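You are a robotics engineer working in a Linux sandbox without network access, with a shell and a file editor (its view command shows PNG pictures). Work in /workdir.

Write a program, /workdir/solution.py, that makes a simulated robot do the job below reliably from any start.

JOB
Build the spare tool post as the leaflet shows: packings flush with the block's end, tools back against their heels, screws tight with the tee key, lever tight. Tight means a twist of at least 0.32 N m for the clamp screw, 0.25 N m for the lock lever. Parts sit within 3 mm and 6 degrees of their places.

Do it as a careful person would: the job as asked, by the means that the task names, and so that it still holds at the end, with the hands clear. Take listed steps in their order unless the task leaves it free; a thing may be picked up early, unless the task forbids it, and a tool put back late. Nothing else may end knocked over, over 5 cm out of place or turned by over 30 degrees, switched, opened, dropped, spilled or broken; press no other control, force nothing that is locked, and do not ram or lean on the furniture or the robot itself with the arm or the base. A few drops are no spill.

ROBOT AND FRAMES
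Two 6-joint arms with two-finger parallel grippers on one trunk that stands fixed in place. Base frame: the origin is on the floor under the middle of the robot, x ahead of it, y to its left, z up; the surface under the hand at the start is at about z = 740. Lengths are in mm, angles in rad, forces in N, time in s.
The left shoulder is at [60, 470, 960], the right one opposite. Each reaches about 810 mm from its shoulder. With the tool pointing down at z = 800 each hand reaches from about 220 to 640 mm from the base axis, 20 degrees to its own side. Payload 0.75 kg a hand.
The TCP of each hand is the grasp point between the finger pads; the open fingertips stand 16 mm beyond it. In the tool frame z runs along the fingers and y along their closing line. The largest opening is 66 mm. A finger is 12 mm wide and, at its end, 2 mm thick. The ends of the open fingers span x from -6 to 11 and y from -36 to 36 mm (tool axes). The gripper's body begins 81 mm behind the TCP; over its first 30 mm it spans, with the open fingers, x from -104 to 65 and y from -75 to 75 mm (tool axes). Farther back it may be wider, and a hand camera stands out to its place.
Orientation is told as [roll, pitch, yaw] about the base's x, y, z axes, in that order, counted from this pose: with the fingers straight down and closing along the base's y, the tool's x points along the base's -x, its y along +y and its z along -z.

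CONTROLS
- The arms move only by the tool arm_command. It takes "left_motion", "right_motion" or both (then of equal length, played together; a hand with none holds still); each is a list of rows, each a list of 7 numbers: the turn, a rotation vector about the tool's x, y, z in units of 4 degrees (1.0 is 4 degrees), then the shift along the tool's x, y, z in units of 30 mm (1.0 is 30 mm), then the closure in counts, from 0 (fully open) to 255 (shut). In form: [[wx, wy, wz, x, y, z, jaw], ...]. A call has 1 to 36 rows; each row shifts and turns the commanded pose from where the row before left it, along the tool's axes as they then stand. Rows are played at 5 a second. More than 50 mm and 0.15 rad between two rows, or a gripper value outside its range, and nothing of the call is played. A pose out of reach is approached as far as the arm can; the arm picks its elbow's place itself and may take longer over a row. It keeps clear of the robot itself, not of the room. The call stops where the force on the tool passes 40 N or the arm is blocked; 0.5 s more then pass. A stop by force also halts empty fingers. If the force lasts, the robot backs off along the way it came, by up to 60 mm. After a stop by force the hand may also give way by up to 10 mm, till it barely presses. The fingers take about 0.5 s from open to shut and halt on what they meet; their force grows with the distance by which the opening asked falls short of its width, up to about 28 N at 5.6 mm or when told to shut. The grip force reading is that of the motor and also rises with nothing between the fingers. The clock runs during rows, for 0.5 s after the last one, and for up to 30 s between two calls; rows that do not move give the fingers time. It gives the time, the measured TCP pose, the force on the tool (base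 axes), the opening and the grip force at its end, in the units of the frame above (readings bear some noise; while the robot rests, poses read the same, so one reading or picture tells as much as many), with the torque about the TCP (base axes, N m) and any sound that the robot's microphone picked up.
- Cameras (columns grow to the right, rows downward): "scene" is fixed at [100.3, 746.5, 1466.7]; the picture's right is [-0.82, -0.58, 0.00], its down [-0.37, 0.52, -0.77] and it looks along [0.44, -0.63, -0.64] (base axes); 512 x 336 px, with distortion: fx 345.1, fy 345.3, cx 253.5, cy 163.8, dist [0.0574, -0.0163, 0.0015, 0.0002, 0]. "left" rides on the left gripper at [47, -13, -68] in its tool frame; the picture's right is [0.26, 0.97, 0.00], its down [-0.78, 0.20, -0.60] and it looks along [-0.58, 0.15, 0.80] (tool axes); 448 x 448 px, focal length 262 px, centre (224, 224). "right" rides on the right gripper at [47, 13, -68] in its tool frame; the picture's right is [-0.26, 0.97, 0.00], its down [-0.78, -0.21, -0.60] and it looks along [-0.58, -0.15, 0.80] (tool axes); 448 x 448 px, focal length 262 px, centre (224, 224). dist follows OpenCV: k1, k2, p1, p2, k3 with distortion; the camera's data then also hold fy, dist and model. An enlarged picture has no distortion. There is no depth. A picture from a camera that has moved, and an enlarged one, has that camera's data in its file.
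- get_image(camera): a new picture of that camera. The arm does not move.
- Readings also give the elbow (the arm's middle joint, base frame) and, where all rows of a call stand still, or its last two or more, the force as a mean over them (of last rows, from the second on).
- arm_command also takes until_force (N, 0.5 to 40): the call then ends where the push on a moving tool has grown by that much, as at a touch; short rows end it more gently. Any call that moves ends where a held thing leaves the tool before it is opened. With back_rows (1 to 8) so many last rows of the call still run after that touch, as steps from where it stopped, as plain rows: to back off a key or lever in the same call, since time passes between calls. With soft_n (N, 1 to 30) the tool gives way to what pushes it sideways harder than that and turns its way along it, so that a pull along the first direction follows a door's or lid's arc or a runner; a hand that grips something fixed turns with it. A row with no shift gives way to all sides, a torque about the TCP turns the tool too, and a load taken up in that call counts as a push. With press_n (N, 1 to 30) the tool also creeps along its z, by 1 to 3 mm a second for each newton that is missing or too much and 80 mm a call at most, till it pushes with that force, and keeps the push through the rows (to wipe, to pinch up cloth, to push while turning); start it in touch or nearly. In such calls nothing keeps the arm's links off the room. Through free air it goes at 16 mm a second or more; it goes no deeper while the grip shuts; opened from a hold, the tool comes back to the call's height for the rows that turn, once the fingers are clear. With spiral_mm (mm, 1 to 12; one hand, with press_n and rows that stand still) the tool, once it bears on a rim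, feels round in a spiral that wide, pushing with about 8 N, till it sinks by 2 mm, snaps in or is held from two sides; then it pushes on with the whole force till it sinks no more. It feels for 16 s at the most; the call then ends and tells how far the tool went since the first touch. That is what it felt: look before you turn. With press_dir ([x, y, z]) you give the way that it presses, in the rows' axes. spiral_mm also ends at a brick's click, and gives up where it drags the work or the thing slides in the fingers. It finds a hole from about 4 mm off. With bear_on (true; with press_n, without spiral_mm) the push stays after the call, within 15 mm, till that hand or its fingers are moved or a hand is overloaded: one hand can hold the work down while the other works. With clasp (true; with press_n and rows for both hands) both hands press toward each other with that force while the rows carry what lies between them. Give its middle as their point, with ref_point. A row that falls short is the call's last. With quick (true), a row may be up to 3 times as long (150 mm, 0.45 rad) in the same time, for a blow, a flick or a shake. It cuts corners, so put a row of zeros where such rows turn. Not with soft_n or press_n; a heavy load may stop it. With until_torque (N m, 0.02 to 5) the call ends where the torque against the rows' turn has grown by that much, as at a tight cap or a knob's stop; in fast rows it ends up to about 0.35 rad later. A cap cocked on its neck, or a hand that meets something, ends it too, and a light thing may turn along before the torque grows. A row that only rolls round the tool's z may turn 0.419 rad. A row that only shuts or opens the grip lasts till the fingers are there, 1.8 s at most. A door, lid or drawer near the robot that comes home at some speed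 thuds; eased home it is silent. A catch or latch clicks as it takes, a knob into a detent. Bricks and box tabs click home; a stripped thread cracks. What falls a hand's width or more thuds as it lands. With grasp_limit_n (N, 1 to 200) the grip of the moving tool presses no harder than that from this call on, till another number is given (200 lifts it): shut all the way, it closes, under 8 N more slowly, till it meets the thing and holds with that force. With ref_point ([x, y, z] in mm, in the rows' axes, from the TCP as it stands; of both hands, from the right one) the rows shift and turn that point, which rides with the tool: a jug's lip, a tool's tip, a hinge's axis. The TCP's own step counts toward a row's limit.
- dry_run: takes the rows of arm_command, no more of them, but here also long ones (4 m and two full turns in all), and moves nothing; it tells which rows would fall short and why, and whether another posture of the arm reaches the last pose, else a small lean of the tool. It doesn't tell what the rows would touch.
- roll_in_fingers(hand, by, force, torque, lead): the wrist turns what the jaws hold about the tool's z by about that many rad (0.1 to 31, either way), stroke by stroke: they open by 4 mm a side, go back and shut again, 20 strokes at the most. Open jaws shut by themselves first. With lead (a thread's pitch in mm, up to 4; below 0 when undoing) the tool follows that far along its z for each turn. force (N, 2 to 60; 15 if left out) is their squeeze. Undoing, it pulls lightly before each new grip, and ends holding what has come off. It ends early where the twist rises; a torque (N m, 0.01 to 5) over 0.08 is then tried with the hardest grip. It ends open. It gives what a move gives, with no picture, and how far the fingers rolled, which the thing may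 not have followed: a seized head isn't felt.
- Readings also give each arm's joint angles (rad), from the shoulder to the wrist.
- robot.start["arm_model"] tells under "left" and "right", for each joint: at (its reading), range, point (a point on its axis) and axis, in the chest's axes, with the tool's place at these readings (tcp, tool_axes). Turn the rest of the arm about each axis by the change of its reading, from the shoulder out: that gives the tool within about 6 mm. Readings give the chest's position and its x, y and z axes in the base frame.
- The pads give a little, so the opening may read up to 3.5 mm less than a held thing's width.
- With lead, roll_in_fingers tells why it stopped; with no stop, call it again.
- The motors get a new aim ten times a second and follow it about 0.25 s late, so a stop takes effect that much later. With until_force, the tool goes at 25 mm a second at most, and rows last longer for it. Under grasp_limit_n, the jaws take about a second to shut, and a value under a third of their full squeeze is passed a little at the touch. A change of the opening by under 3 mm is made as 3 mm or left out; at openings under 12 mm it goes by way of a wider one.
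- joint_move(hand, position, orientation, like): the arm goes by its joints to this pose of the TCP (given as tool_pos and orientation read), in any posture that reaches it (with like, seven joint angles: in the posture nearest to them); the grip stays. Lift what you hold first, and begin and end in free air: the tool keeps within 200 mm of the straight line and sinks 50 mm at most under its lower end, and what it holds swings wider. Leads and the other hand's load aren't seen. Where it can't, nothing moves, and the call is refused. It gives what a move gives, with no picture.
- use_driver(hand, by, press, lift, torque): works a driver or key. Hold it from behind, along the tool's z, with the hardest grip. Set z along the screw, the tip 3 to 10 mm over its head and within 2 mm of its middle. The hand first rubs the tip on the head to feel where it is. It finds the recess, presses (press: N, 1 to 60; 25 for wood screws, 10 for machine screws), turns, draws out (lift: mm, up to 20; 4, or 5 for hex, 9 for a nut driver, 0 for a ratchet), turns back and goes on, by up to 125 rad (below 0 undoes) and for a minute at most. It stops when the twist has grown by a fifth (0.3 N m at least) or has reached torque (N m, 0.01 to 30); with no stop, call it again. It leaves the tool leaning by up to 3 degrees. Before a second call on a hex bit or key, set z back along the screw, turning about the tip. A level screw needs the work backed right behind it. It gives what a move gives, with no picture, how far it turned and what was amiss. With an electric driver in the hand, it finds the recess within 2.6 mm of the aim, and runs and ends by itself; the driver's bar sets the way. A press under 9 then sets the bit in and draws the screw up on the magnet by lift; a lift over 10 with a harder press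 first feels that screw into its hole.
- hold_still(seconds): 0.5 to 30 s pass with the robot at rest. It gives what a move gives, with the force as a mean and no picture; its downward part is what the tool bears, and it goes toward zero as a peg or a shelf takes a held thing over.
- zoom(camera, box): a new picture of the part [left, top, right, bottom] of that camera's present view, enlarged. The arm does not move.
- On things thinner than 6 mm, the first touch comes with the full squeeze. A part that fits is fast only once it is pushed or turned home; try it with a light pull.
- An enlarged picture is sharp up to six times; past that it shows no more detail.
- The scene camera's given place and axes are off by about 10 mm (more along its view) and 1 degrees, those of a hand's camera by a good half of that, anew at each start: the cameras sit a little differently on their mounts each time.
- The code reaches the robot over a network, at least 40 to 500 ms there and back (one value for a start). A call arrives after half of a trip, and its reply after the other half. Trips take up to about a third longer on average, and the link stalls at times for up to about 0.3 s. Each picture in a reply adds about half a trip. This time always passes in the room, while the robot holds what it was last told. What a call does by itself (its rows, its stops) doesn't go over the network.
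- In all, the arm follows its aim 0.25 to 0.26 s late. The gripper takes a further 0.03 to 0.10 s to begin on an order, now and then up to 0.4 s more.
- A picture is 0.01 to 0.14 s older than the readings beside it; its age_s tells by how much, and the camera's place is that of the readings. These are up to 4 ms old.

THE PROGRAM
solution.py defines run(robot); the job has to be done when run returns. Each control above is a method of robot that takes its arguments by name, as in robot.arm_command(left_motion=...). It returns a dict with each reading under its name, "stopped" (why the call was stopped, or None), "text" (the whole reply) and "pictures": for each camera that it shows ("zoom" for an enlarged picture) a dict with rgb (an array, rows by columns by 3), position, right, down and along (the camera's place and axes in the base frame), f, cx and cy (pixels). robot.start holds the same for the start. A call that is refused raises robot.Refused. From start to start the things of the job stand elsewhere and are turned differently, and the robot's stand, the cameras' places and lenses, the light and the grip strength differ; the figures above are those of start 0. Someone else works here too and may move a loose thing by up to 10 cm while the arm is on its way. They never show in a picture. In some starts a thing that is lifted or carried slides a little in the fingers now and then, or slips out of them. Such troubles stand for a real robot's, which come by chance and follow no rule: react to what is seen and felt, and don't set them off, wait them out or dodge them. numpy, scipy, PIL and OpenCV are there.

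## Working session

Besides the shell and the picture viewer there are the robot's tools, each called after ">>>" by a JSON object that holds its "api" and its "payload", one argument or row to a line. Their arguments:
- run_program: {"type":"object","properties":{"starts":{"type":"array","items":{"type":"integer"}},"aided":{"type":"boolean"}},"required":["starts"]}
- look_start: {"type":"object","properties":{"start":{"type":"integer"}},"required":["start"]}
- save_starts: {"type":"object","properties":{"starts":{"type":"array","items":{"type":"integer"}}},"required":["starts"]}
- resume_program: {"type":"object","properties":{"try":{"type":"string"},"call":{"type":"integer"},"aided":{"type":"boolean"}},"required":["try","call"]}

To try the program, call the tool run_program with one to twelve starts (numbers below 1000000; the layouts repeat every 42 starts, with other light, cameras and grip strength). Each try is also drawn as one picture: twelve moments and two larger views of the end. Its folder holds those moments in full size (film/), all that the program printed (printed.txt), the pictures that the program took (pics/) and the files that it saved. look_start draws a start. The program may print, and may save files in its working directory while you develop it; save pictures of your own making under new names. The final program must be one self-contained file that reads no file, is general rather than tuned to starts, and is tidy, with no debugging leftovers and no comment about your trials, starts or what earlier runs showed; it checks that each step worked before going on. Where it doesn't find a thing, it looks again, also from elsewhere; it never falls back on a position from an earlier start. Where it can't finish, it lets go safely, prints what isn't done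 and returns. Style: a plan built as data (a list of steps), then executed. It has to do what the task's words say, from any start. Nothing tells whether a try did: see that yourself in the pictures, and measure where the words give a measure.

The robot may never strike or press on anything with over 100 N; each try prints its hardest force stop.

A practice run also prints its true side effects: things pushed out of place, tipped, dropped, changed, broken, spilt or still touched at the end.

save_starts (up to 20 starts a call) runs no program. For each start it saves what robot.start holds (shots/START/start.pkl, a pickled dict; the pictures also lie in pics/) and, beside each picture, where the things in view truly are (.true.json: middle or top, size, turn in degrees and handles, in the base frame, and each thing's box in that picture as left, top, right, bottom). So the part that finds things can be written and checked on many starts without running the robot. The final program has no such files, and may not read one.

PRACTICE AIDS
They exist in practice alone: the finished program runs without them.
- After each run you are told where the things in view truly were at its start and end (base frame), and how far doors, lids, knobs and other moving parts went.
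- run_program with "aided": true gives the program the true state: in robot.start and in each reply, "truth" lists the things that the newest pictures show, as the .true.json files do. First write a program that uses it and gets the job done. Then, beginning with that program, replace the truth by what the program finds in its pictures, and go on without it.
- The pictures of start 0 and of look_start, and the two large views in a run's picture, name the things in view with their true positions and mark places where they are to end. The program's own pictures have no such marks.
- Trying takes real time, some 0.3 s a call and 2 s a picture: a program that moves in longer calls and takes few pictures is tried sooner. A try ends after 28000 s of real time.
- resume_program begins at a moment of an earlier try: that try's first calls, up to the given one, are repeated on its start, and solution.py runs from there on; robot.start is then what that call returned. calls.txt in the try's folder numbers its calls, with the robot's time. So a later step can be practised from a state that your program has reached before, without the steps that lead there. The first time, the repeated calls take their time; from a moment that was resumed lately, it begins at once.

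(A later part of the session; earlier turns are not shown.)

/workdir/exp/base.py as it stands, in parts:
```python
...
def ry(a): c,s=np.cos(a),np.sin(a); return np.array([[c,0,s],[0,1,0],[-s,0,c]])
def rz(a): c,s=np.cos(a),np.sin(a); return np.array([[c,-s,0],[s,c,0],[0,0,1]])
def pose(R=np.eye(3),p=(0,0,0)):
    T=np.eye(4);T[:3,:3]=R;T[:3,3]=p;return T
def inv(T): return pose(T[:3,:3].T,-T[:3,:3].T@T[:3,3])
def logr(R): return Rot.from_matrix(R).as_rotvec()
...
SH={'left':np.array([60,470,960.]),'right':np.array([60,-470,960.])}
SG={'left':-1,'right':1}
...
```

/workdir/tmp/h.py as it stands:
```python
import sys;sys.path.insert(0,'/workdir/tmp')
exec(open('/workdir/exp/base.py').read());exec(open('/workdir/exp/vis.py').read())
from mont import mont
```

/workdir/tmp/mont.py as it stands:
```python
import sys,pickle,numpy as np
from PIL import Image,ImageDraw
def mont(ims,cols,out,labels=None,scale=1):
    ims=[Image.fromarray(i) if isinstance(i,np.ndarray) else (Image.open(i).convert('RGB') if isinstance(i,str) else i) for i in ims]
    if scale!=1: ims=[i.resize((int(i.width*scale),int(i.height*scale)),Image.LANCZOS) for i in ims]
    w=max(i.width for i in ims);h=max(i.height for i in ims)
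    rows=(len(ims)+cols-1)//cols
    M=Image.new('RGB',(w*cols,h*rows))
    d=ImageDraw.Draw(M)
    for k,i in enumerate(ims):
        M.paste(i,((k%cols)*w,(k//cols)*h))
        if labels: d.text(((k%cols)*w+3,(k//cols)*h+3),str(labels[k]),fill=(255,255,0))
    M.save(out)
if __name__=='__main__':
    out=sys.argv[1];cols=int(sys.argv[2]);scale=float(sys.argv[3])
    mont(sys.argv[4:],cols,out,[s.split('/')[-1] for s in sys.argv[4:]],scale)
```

```bash
cd /workdir; cat > tmp/f_fr.py <<'E'
exec(open('tmp/h.py').read())
np.set_printoptions(precision=1)
for s in range(3):
  L=pickle.load(open(f'runs/012_start{s}/log.pkl','rb'));print('start',s)
  for h in SH:
    for k in range(5):
      E=[e for e in L if e['h']==h and e['k']==k]
      hs=[1000*(e['qc']-e['q']) for e in E]
      if s==0 and h=='left' and k<3:
        for e,x in zip(E,hs): print('   ',e['tag'],round(e['t'],1),x,e['T'][:3,3],(inv(e['T'])@e['C'])[:3,3] if 'C' in e else '')
      print(h,k,'q',np.round(E[0]['qc'][[1,2,4]],2),'centre',(hs[1]+hs[5])/2,'half',(hs[1]-hs[5])/2,'half late',(hs[4]-hs[8])/2)
E
python tmp/f_fr.py
```

```text
start 0
    jm 1.6 [-2.  -2.5  5.  -3.  -6.8 -3. ] [441.5 350.8 900.8] 
    ramp1 3.5 [  2.   -1.5 -13.    2.    4.2   2. ] [436.7 336.4 883.1] 
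    hold 4.9 [  2.   -1.5 -11.   -1.    4.2   4. ] [436.9 335.9 883.2] 
    hold 7.8 [ 2.  -3.5 -9.  -1.   4.2  4. ] [437.5 335.7 883.3] 
    hold 13.6 [ 2.  -5.5 -8.  -1.   2.2  4. ] [437.9 335.4 883.2] [ 47.1 -13.2 -68.6]
    ramp-1 16.9 [ -2.  -41.5   3.   -2.   -3.8  -0. ] [440.2 368.9 897.9] 
    hold 18.3 [ -2.  -41.5   1.   -2.   -3.8  -0. ] [440.  369.1 897.9] 
    hold 21.2 [ -2.  -39.5   1.    0.   -3.8  -0. ] [439.7 369.4 898. ] 
    hold 27.0 [ -1.  -36.5  -3.    0.   -1.8  -0. ] [439.4 369.7 898.5] [ 46.9 -12.9 -68.5]
left 0 q [0.2 1.8 1.1] centre [ -0.  -21.5  -5.    0.    0.2   1. ] half [ 2. 20. -8.  2.  4.  1.] half late [ 1.5 15.5 -2.5 -0.5  2.   2. ]
    jm 29.5 [ 2.  -8.9 -8.   5.  -0.4  3. ] [593.1 307.1 922.7] 
    ramp1 31.4 [  4.   -4.9 -17.    2.    5.6   6. ] [586.  285.5 901.5] 
    hold 32.7 [  2.   -8.9 -10.    2.    1.6   4. ] [586.2 285.3 901.3] 
    hold 35.6 [ 2.  -8.9 -8.   2.  -0.4  4. ] [586.3 285.1 901.5] 
    hold 41.4 [  2.  -11.9  -5.    2.   -0.4   4. ] [586.5 284.6 901.2] 
    ramp-1 44.3 [ -1.  -53.9   2.   -7.   -4.4   1. ] [597.6 325.7 922. ] 
    hold 45.7 [ -1.  -53.9  -0.   -7.   -4.4   1. ] [597.5 325.9 922.2] 
    hold 48.5 [  1.  -51.9  -1.   -7.   -2.4   1. ] [597.3 326.4 922.9] 
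    hold 54.4 [  1.  -47.9  -3.   -7.   -2.4   1. ] [597.3 326.8 924.3] 
left 1 q [0.7 0.9 1.4] centre [  1.5 -29.4  -7.5  -2.5   0.6   3.5] half [ 2.5 24.5 -9.5  4.5  5.   2.5] half late [ 0.5 18.  -1.   4.5  1.   1.5]
    jm 56.3 [  2.  -56.8   7.2   7.  -14.8  -3. ] [678.8 280.7 914.6] 
    ramp1 58.2 [  2.   -7.8 -11.8   6.   -1.8   0. ] [673.4 258.  914.3] 
    hold 59.6 [  2.   -8.8 -10.8   6.   -1.8   0. ] [673.5 257.5 914.5] 
    hold 62.5 [ 2.  -8.8 -8.8  6.  -1.8  0. ] [673.9 257.  914.7] 
    hold 68.4 [  0.  -10.8  -4.8   6.   -3.8   0. ] [674.2 256.5 914.5] [ 47.  -13.2 -68.3]
    ramp-1 71.7 [ -2.  -55.8   1.2  -2.   -6.8   0. ] [682.  299.7 940.9] 
    hold 73.0 [ -2.  -53.8   1.2  -2.   -6.8   0. ] [681.9 300.  941.2] 
    hold 75.9 [ -2.  -52.8   0.2  -2.   -6.8   0. ] [681.7 300.4 941.8] 
    hold 81.8 [ -1.  -48.8  -1.8  -0.   -4.8   0. ] [681.7 300.7 943.3] [ 46.6 -12.9 -68. ]
left 2 q [0.6 1.1 0.7] centre [  0.  -31.8  -5.3   2.   -4.3   0. ] half [ 2.  24.  -6.5  4.   2.5  0. ] half late [ 0.5 19.  -1.5  3.   0.5  0. ]
left 3 q [0.8 0.9 0.6] centre [ -0.  -37.1   3.3   3.5 -10.1  -1. ] half [  2.   26.5 -11.5   7.5   6.5  -4. ] half late [ 0.5 20.  -2.5  7.5  3.  -6. ]
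left 4 q [0.1 1.6 1. ] centre [  0.5 -23.3  -3.6  -1.   -3.5   1. ] half [  1.5  19.  -10.    3.    6.   -2. ] half late [-0.5 14.5 -3.   3.   4.  -2. ]
right 0 q [0.2 1.8 1.1] centre [ -1.  -23.5  -5.    2.    1.7  -1. ] half [  3.   22.  -11.    2.    5.5   3. ] half late [-0.  15.5 -3.5  1.5  2.   2. ]
right 1 q [0.7 0.9 1.4] centre [  0.5 -31.4  -4.   -0.5  -2.4   1. ] half [ 1.5 22.5 -6.   6.5  2.   3. ] half late [ 0.5 17.5 -0.   6.5  1.5  2. ]
right 2 q [0.6 1.1 0.7] centre [  1.  -31.8  -5.3  -0.   -4.3   2.5] half [  3.   24.  -10.5   2.    7.5   4.5] half late [ 1.5 19.  -4.5  2.   6.5  3. ]
right 3 q [0.8 0.9 0.6] centre [ -0.  -34.6  -2.2  -0.   -6.1   3.5] half [ 2.  24.  -6.   7.   0.5 -1.5] half late [ 1.  19.  -0.   6.  -1.5 -2.5]
right 4 q [0.1 1.6 1. ] centre [ -0.  -23.3  -2.1  -1.   -4.    3.5] half [ 2.  19.  -8.5  3.   5.5  3.5] half late [ 1.5 14.  -2.5  0.5  2.   3.5]
start 1
left 0 q [0.2 1.8 1.1] centre [ -1.  -21.5  -5.    3.5   0.7  -3. ] half [ 3.  18.  -6.   2.5  4.5  3. ] half late [ 1.  14.5 -1.5  0.5  2.5  2.5]
left 1 q [0.7 0.9 1.4] centre [ -1.  -29.4  -7.    2.    1.6   1. ] half [ 3.  22.5 -6.   4.   4.   1. ] half late [ 2.  18.5 -0.5  3.   1.5  0.5]
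left 2 q [0.6 1.1 0.7] centre [  1.5 -30.8  -5.8  -3.   -1.8   5. ] half [ 3.5 23.  -6.   3.   3.   2. ] half late [ 2.5 17.  -1.5  3.   2.   0.5]
left 3 q [0.8 0.9 0.6] centre [  1.5 -32.6  -5.7  -1.   -2.1   5.5] half [ 0.5 26.  -7.5  8.   5.5 -6.5] half late [-0.5 21.5 -4.5  9.   4.  -6.5]
left 4 q [0.1 1.6 1. ] centre [  1.5 -20.8  -8.6  -1.5   2.    2.5] half [ 0.5 18.5 -7.   7.5  6.5 -2.5] half late [-0.5 12.5 -0.5  4.   2.5 -2.5]
right 0 q [0.2 1.8 1.1] centre [ -3.  -21.5  -5.    2.5   0.7  -2.5] half [ 3.  18.  -6.   1.5  4.5  1.5] half late [-0.  14.5 -2.5  0.5  3.  -0.5]
right 1 q [0.7 0.9 1.4] centre [ -1.  -28.4  -7.5   1.    1.1  -1.5] half [ 1.  25.5 -9.5  5.   5.5  0.5] half late [ 0.5 20.5 -5.5  5.   4.   0.5]
right 2 q [0.6 1.1 0.7] centre [  0.5 -30.8  -6.3  -2.   -1.3   1. ] half [ 1.5 23.  -9.5  2.   6.5  1. ] half late [ 0.5 19.  -4.5  2.   4.   0.5]
right 3 q [0.8 0.9 0.6] centre [ -1.  -33.6  -5.7   3.   -3.1  -1. ] half [ 1.  25.  -9.5 10.   6.5 -6. ] half late [-0.  21.  -5.5  9.   4.5 -7.5]
right 4 q [0.1 1.6 1. ] centre [  1.5 -22.3  -4.1   0.   -2.5   1.5] half [ 0.5 20.  -9.5  6.   4.   0.5] half late [-0.5 16.5 -4.   5.   1.  -1.5]
start 2
left 0 q [0.2 1.8 1.1] centre [ -0.  -20.5  -6.5   0.    0.7   1. ] half [ 4.  19.  -9.5  0.   6.5  3. ] half late [ 3.  14.5 -4.  -0.5  4.5  3. ]
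left 1 q [0.7 0.9 1.4] centre [ -2.  -34.4   1.5   2.   -4.9  -2.5] half [  2.   24.5 -11.5   2.    4.5   4.5] half late [ 0.  19.  -4.5  1.5  2.5  4.5]
left 2 q [0.6 1.1 0.7] centre [  0.  -30.8  -7.3  -4.5  -0.8   5. ] half [  2.   27.  -15.5   6.5   7.    2. ] half late [ 0.5 22.5 -9.5  4.5  6.5  2. ]
left 3 q [0.8 0.9 0.6] centre [  0.5 -35.1  -0.2  -3.5  -7.1   4.5] half [ 1.5 23.5 -6.   9.5  4.5 -5.5] half late [-0.5 18.   1.   8.5  1.  -5.5]
left 4 q [0.1 1.6 1. ] centre [ -2.  -24.3  -2.6   2.   -4.5   1. ] half [  2.  20. -11.   4.   7.   1.] half late [-0.  15.5 -4.   4.   5.  -0.5]
right 0 q [0.2 1.8 1.1] centre [ -1.  -20.5  -6.    1.    1.2  -0. ] half [  3.  19. -10.   1.   9.   0.] half late [ 1.  15.5 -6.   0.5  7.5  0. ]
right 1 q [0.7 0.9 1.4] centre [  1.5 -31.9   1.5  -2.5  -5.4   1.5] half [ 3.5 25.  -9.5  1.5  4.   5.5] half late [ 3.  21.  -5.   1.5  2.   5.5]
right 2 q [0.6 1.1 0.7] centre [  0.  -31.3  -2.8   4.5  -5.8  -2.5] half [ 2.  22.5 -8.   6.5  4.  -2.5] half late [-0.5 18.  -4.   5.5  3.  -4. ]
right 3 q [0.8 0.9 0.6] centre [  1.  -34.1  -2.7  -1.5  -1.6   3. ] half [ 3.  22.5 -8.5  7.5  5.  -4. ] half late [ 1.5 18.  -2.5  6.5  3.  -4. ]
right 4 q [0.1 1.6 1. ] centre [  1.5 -23.3  -3.6   0.   -5.5   2.5] half [  0.5  21.  -12.    6.    8.   -2.5] half late [-1.5 17.5 -7.   5.   5.  -3.5]
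```

```bash
cd /workdir; python - <<'E'
exec(open('tmp/h.py').read())
ims=[]
for s in range(20):
    r=pickle.load(open(f'shots/{s}/start.pkl','rb'))
    ims.append(np.ascontiguousarray(r['pictures']['right' if s%2 else 'left']['rgb'][::-1,::-1]))
mont(ims,5,'tmp/m.png',list(range(20)),.75)
E
```

```text
(no output)
```

View /workdir/tmp/m.png

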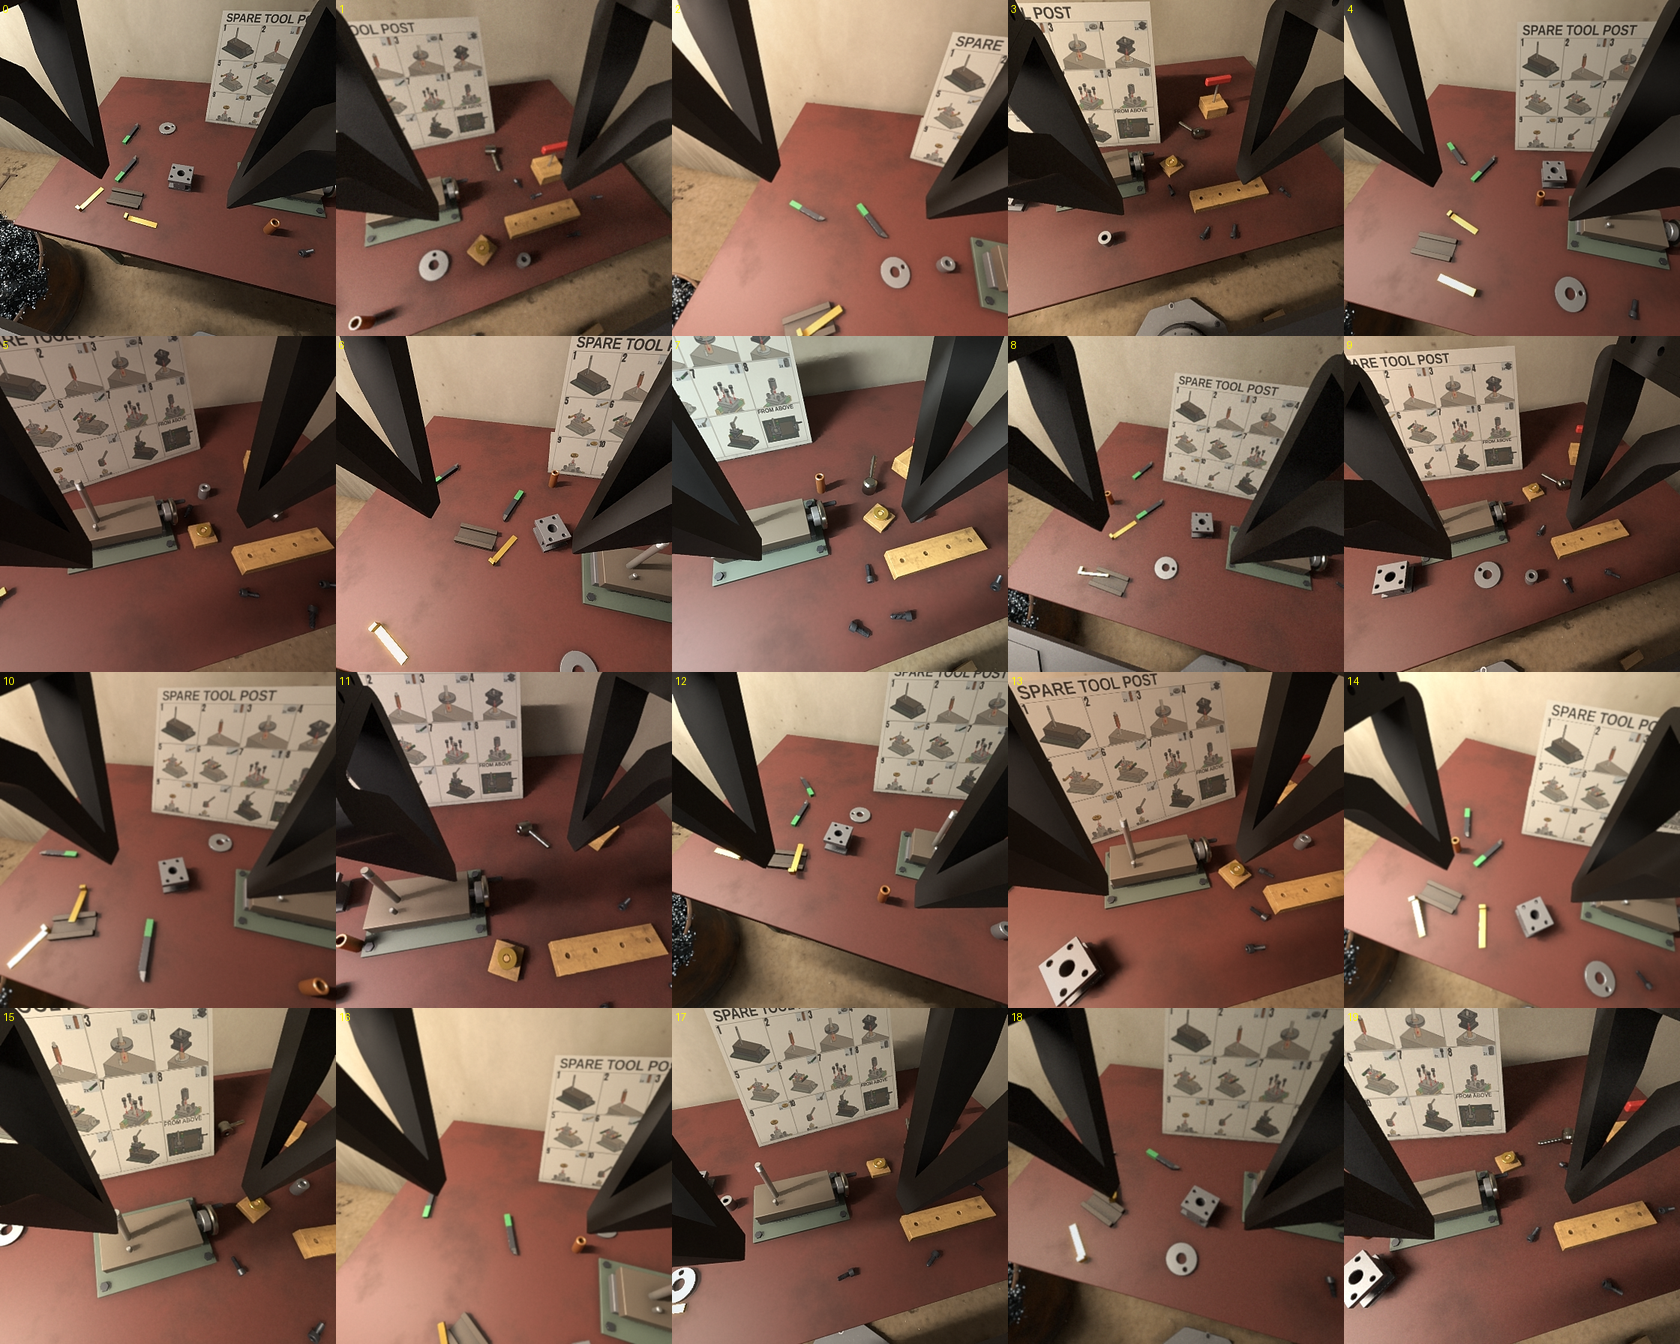

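```bash
cd /workdir; python tmp/f_fing2.py 2>&1 | tail -10; cat tmp/f_slide.py; cat tmp/f_arm.py
```

```text
right 0.61 [ 0.02 -0.   -0.    2.9   0.97 -6.44]
{'ax': 7.98, 'az': 16.0, 'bx': -2.11, 'bz': 15.99, 'Ax': 16.53, 'Ay': 4.95, 'Bx': -23.67, 'By': 5.88, 'oy': 2.18, 'ox': 7.51, 'Ox': 16.96, 'Oy': 21.79, 'px': 1.26, 'pz': -1.43, 'Ix': 8.27, 'Jx': -13.58, 'y0': -0.05} 0.3165955622362612
[[ -0.17  -0.01   0.18  -1.28  -4.65  -8.12]
 [ -0.4    0.03  -0.07   5.08   4.43   2.89]
 [  0.07  -0.28   0.52   2.05   3.37 -12.29]
 [  0.15  -0.18  -0.78  -0.29   1.52  -5.24]
 [ -0.    -0.68   0.25   5.07  -3.84  10.38]
 [ -0.06  -0.23  -0.26  -1.32   6.57   9.55]
 [ -0.28  -0.13   0.01   5.62  -4.32  -0.33]
 [  0.6    0.03   0.35   3.11   0.74 -12.45]]
exec(open('tmp/h.py').read())
L=[p for p in pickle.load(open('runs/010_start0/log.pkl','rb')) if p['tag']=='slide']
def make(d):
    g=type('G',(),d)
    return Shape(boxes=[((-g.Tw,g.Tm,g.Bz),(g.Tw,g.Tp,0)),((-g.Pw,g.Pm,g.Pb),(g.Pw,g.Pp,g.Pz)),((-g.Lw,g.Lm,g.Pz),(g.Lw,g.Lp,g.Bz))],
      tubes=[((0,0,0),(0,0,g.stud-1),g.sr),((g.px,g.py,0),(g.px,g.py,g.pz-1),g.pr)],circles=[((0,0,g.stud),g.tr),((g.px,g.py,g.pz),g.ptr),((0,0,0),g.sr),((g.px,g.py,0),g.pr)],
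      cyls=[((0,g.w0,g.wz),(0,g.w1,g.wz),g.wr),((0,g.w1,g.wz),(0,g.w2,g.wz),g.wr2)]+[((x*g.bw,y,g.Pz),(x*g.bw,y,g.bz),g.br) for x in (-1,1) for y in (g.bp,g.bm)])
d=dict(Tw=35,Tp=40,Tm=-108,Bz=-24,Pw=62,Pm=-130,Pp=62,Pb=-54,Pz=-46,Lw=29,Lm=-116,Lp=48,stud=96,sr=5,tr=4,px=-19,py=0,pz=15.5,pr=3.5,ptr=2.3,bw=50,bp=50,bm=-118,bz=-40,br=7,w0=-116,w1=-128,w2=-138,wz=-14,wr=16,wr2=28)
V=[View(p,campose(p)) for p in L];sh=make(d);Ts=[]
for v in V:
    T=slide_to(v,sh,pose(p=(560,30,794)),70);T,H,s,n=refine(v,sh,T,info(4,20),sigs=(10,8,5,3,2,1.3,1));Ts.append(T)
d,Ts=fit_shape(make,d,[k for k in d if k not in('Tm',)],V,Ts,iters=6)
pickle.dump((d,Ts),open('tmp/slide.pkl','wb'))
mont([draw(V[i],[(make(d),Ts[i])],1.6) for i in (7,4,19,26)],2,'tmp/m.png')
exec(open('tmp/h.py').read())
from scipy.optimize import least_squares
L=[p for p in pickle.load(open('runs/010_start0/log.pkl','rb')) if p['tag']=='slide']
d,Ts=pickle.load(open('tmp/slide.pkl','rb'))
for h in ('left','right'):
    Ms=[inv(p['T'])@campose(p) for p in L if p['h']==h]
    print(h,np.mean(Ms,0).round(4),np.std(Ms,0).max(0),np.degrees(logr(camR(h).T@np.mean(Ms,0)[:3,:3])))
    print('fk-vs-read',np.array([ (inv(fk(h,p['q']))@p['T'])[:3,3] for p in L if p['h']==h]).std(0))
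CM={h:pose(camR(h),CAMP[h]) for h in SH}
Q=[ik(p['h'],campose(p)@inv(CM[p['h']])) for p in L]
print(np.std([q-p['q'] for q,p in zip(Q,L)],0)*1000)
REL=[inv(campose(p))@T for p,T in zip(L,Ts)]
def grav(h,q):
    a=q[1];b=q[1]+q[2];T=fk(h,q);z=T[:3,2];rad=np.array([np.cos(SG[h]*q[0]),np.sin(SG[h]*q[0]),0])
    r1=306*np.sin(a+.197);r2=300*np.sin(b);r3=z@rad*100
    A=rz(SG[h]*q[0])@ry(b);ax3=SG[h]*A[:,2];ax4=(A@rz(SG[h]*q[3]))[:,1];tq=np.cross(z,[0,0,-1])
    return np.array([0,(2.2*r1+1.5*r2+r3)/1000,(1.5*r2+r3)/500,tq@ax3,tq@ax4,0])
def run(mode):
    def unpack(x,h):
        y=x[3:].reshape(2,-1)[int(h=='right')];return y[:6],y[6:12],y[12:18],y[18:24]
    def res(x,show=False):
        S=pose(rz(x[2]),(x[0],x[1],794));r=[]
        for p,q,rel in zip(L,Q,REL):
            h=p['h'];o,m,k,b=unpack(x,h);g=grav(h,q)
            M=CM[h]@pose(rot(m[:3]),m[3:]);Tt=S@inv(rel)@inv(M)
            qq=q+o+(k*g if mode>0 else 0)+(b*np.tanh(g*20) if mode>1 else 0)
            E=fk(h,qq);e=np.r_[logr(Tt[:3,:3]@E[:3,:3].T)*300,apply(Tt,[0,0,0])-E[:3,3]]
            r+=list(e)
            if show: 
                J=np.stack([np.r_[logr(fk(h,qq+dq)[:3,:3]@E[:3,:3].T)*300,fk(h,qq+dq)[:3,3]-E[:3,3]]/1e-5 for dq in np.eye(6)*1e-5],1)
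                print(h[0],q.round(2),(e/[5.2,5.2,5.2,1,1,1]).round(1),(np.linalg.solve(J,e)*1000).round(0),((ik(h,p['cmd'])-q)*1000).round(0))
        for h in SH:
            o,m,k,b=unpack(x,h);r+=list(o/.05)+list(m[:3]/.01)+list(m[3:]/4)+list(k/.03)+list(b/.02)
        return np.array(r)
    s=least_squares(res,np.r_[560,30,0,np.zeros(48)],x_scale='jac')
    print('mode',mode,s.x[:3],s.fun[:192].reshape(32,6).std(0)/[5.2,5.2,5.2,1,1,1])
    for h in SH: o,m,k,b=unpack(s.x,h);print(h,np.degrees(o),np.degrees(m[:3]),m[3:],np.degrees(k),np.degrees(b))
    if mode==2: res(s.x,True)
for m in (0,1,2): run(m)
```

```bash
cd /workdir; cat > tmp/f_link.py <<'E'
exec(open('tmp/h.py').read())
from scipy.optimize import least_squares
D=[]
for s in range(3): D+=[dict(e,s=s) for e in pickle.load(open(f'runs/012_start{s}/log.pkl','rb'))]
D+=[dict(e,s=3) for e in pickle.load(open('runs/010_start0/log.pkl','rb'))+pickle.load(open('runs/009_start0/log.pkl','rb'))]
def f(h,q,x):
    s=SG[h];q=q+[0,x[7],x[8],0,x[9],0];A=rz(s*q[0]);B=A@ry(q[1]+q[2]);R=B@rz(s*q[3])@ry(q[4])@rz(s*q[5])
    return pose(R,SH[h]+[x[0],s*x[1],x[2]]+A@ry(q[1])@[60+x[3],0,300+x[4]]+(300+x[5])*B[:,2]+(200+x[6])*R[:,2])
def res(x):
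    r=[]
    for e in D:
        T=f(e['h'],e['q'],x);r.append(np.r_[T[:3,3]-e['T'][:3,3],200*logr(T[:3,:3]@e['T'][:3,:3].T)])
    return np.r_[np.ravel(r),x/[1,1,1,1,1,1,1,.01,.01,.01]]
print(res(np.zeros(10))[:-10].reshape(-1,6).std(0),res(np.zeros(10))[:-10].reshape(-1,6).mean(0))
s=least_squares(res,np.zeros(10),x_scale='jac');print(s.x[:7],s.x[7:]*1000,s.fun[:-10].reshape(-1,6).std(0))
R=s.fun[:-10].reshape(-1,6)
for k in range(4):
  for h in SH: print(k,h,R[[i for i,e in enumerate(D) if e['s']==k and e['h']==h]].mean(0))
print(np.array([e['q'] for e in D[:9]])*1000)
E
python tmp/f_link.py
```

```text
[0.24 0.35 0.43 0.22 0.24 0.23] [ 0.37 -0.   -0.44  0.01  0.12 -0.01]
[ 0.03  0.04 -0.2  -0.09 -0.08 -0.1  -0.24] [-1.36  0.91 -0.24] [0.23 0.31 0.4  0.2  0.24 0.23]
0 left [-0.06  0.04 -0.05  0.11  0.02 -0.17]
0 right [-0.01  0.    0.08 -0.05 -0.01  0.14]
1 left [ 0.03 -0.01 -0.01  0.07 -0.02 -0.16]
1 right [-0.02 -0.03  0.   -0.1  -0.    0.13]
2 left [-0.07 -0.04 -0.02  0.03  0.09 -0.12]
2 right [ 0.03 -0.01 -0.02 -0.09 -0.02  0.09]
3 left [ 0.09  0.01  0.05  0.06 -0.11 -0.09]
3 right [-0.    0.03 -0.05  0.03  0.01  0.13]
[[ 302.  253. 1785.    3. 1108.    3.]
 [ 328.  312. 1763.   28. 1127.   28.]
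 [ 328.  312. 1761.   31. 1127.   26.]
 [ 328.  314. 1759.   31. 1127.   26.]
 [ 328.  316. 1758.   31. 1129.   26.]
 [ 272.  232. 1827.  -28. 1075.  -30.]
 [ 272.  232. 1829.  -28. 1075.  -30.]
 [ 272.  230. 1829.  -30. 1075.  -30.]
 [ 271.  227. 1833.  -30. 1073.  -30.]]
```

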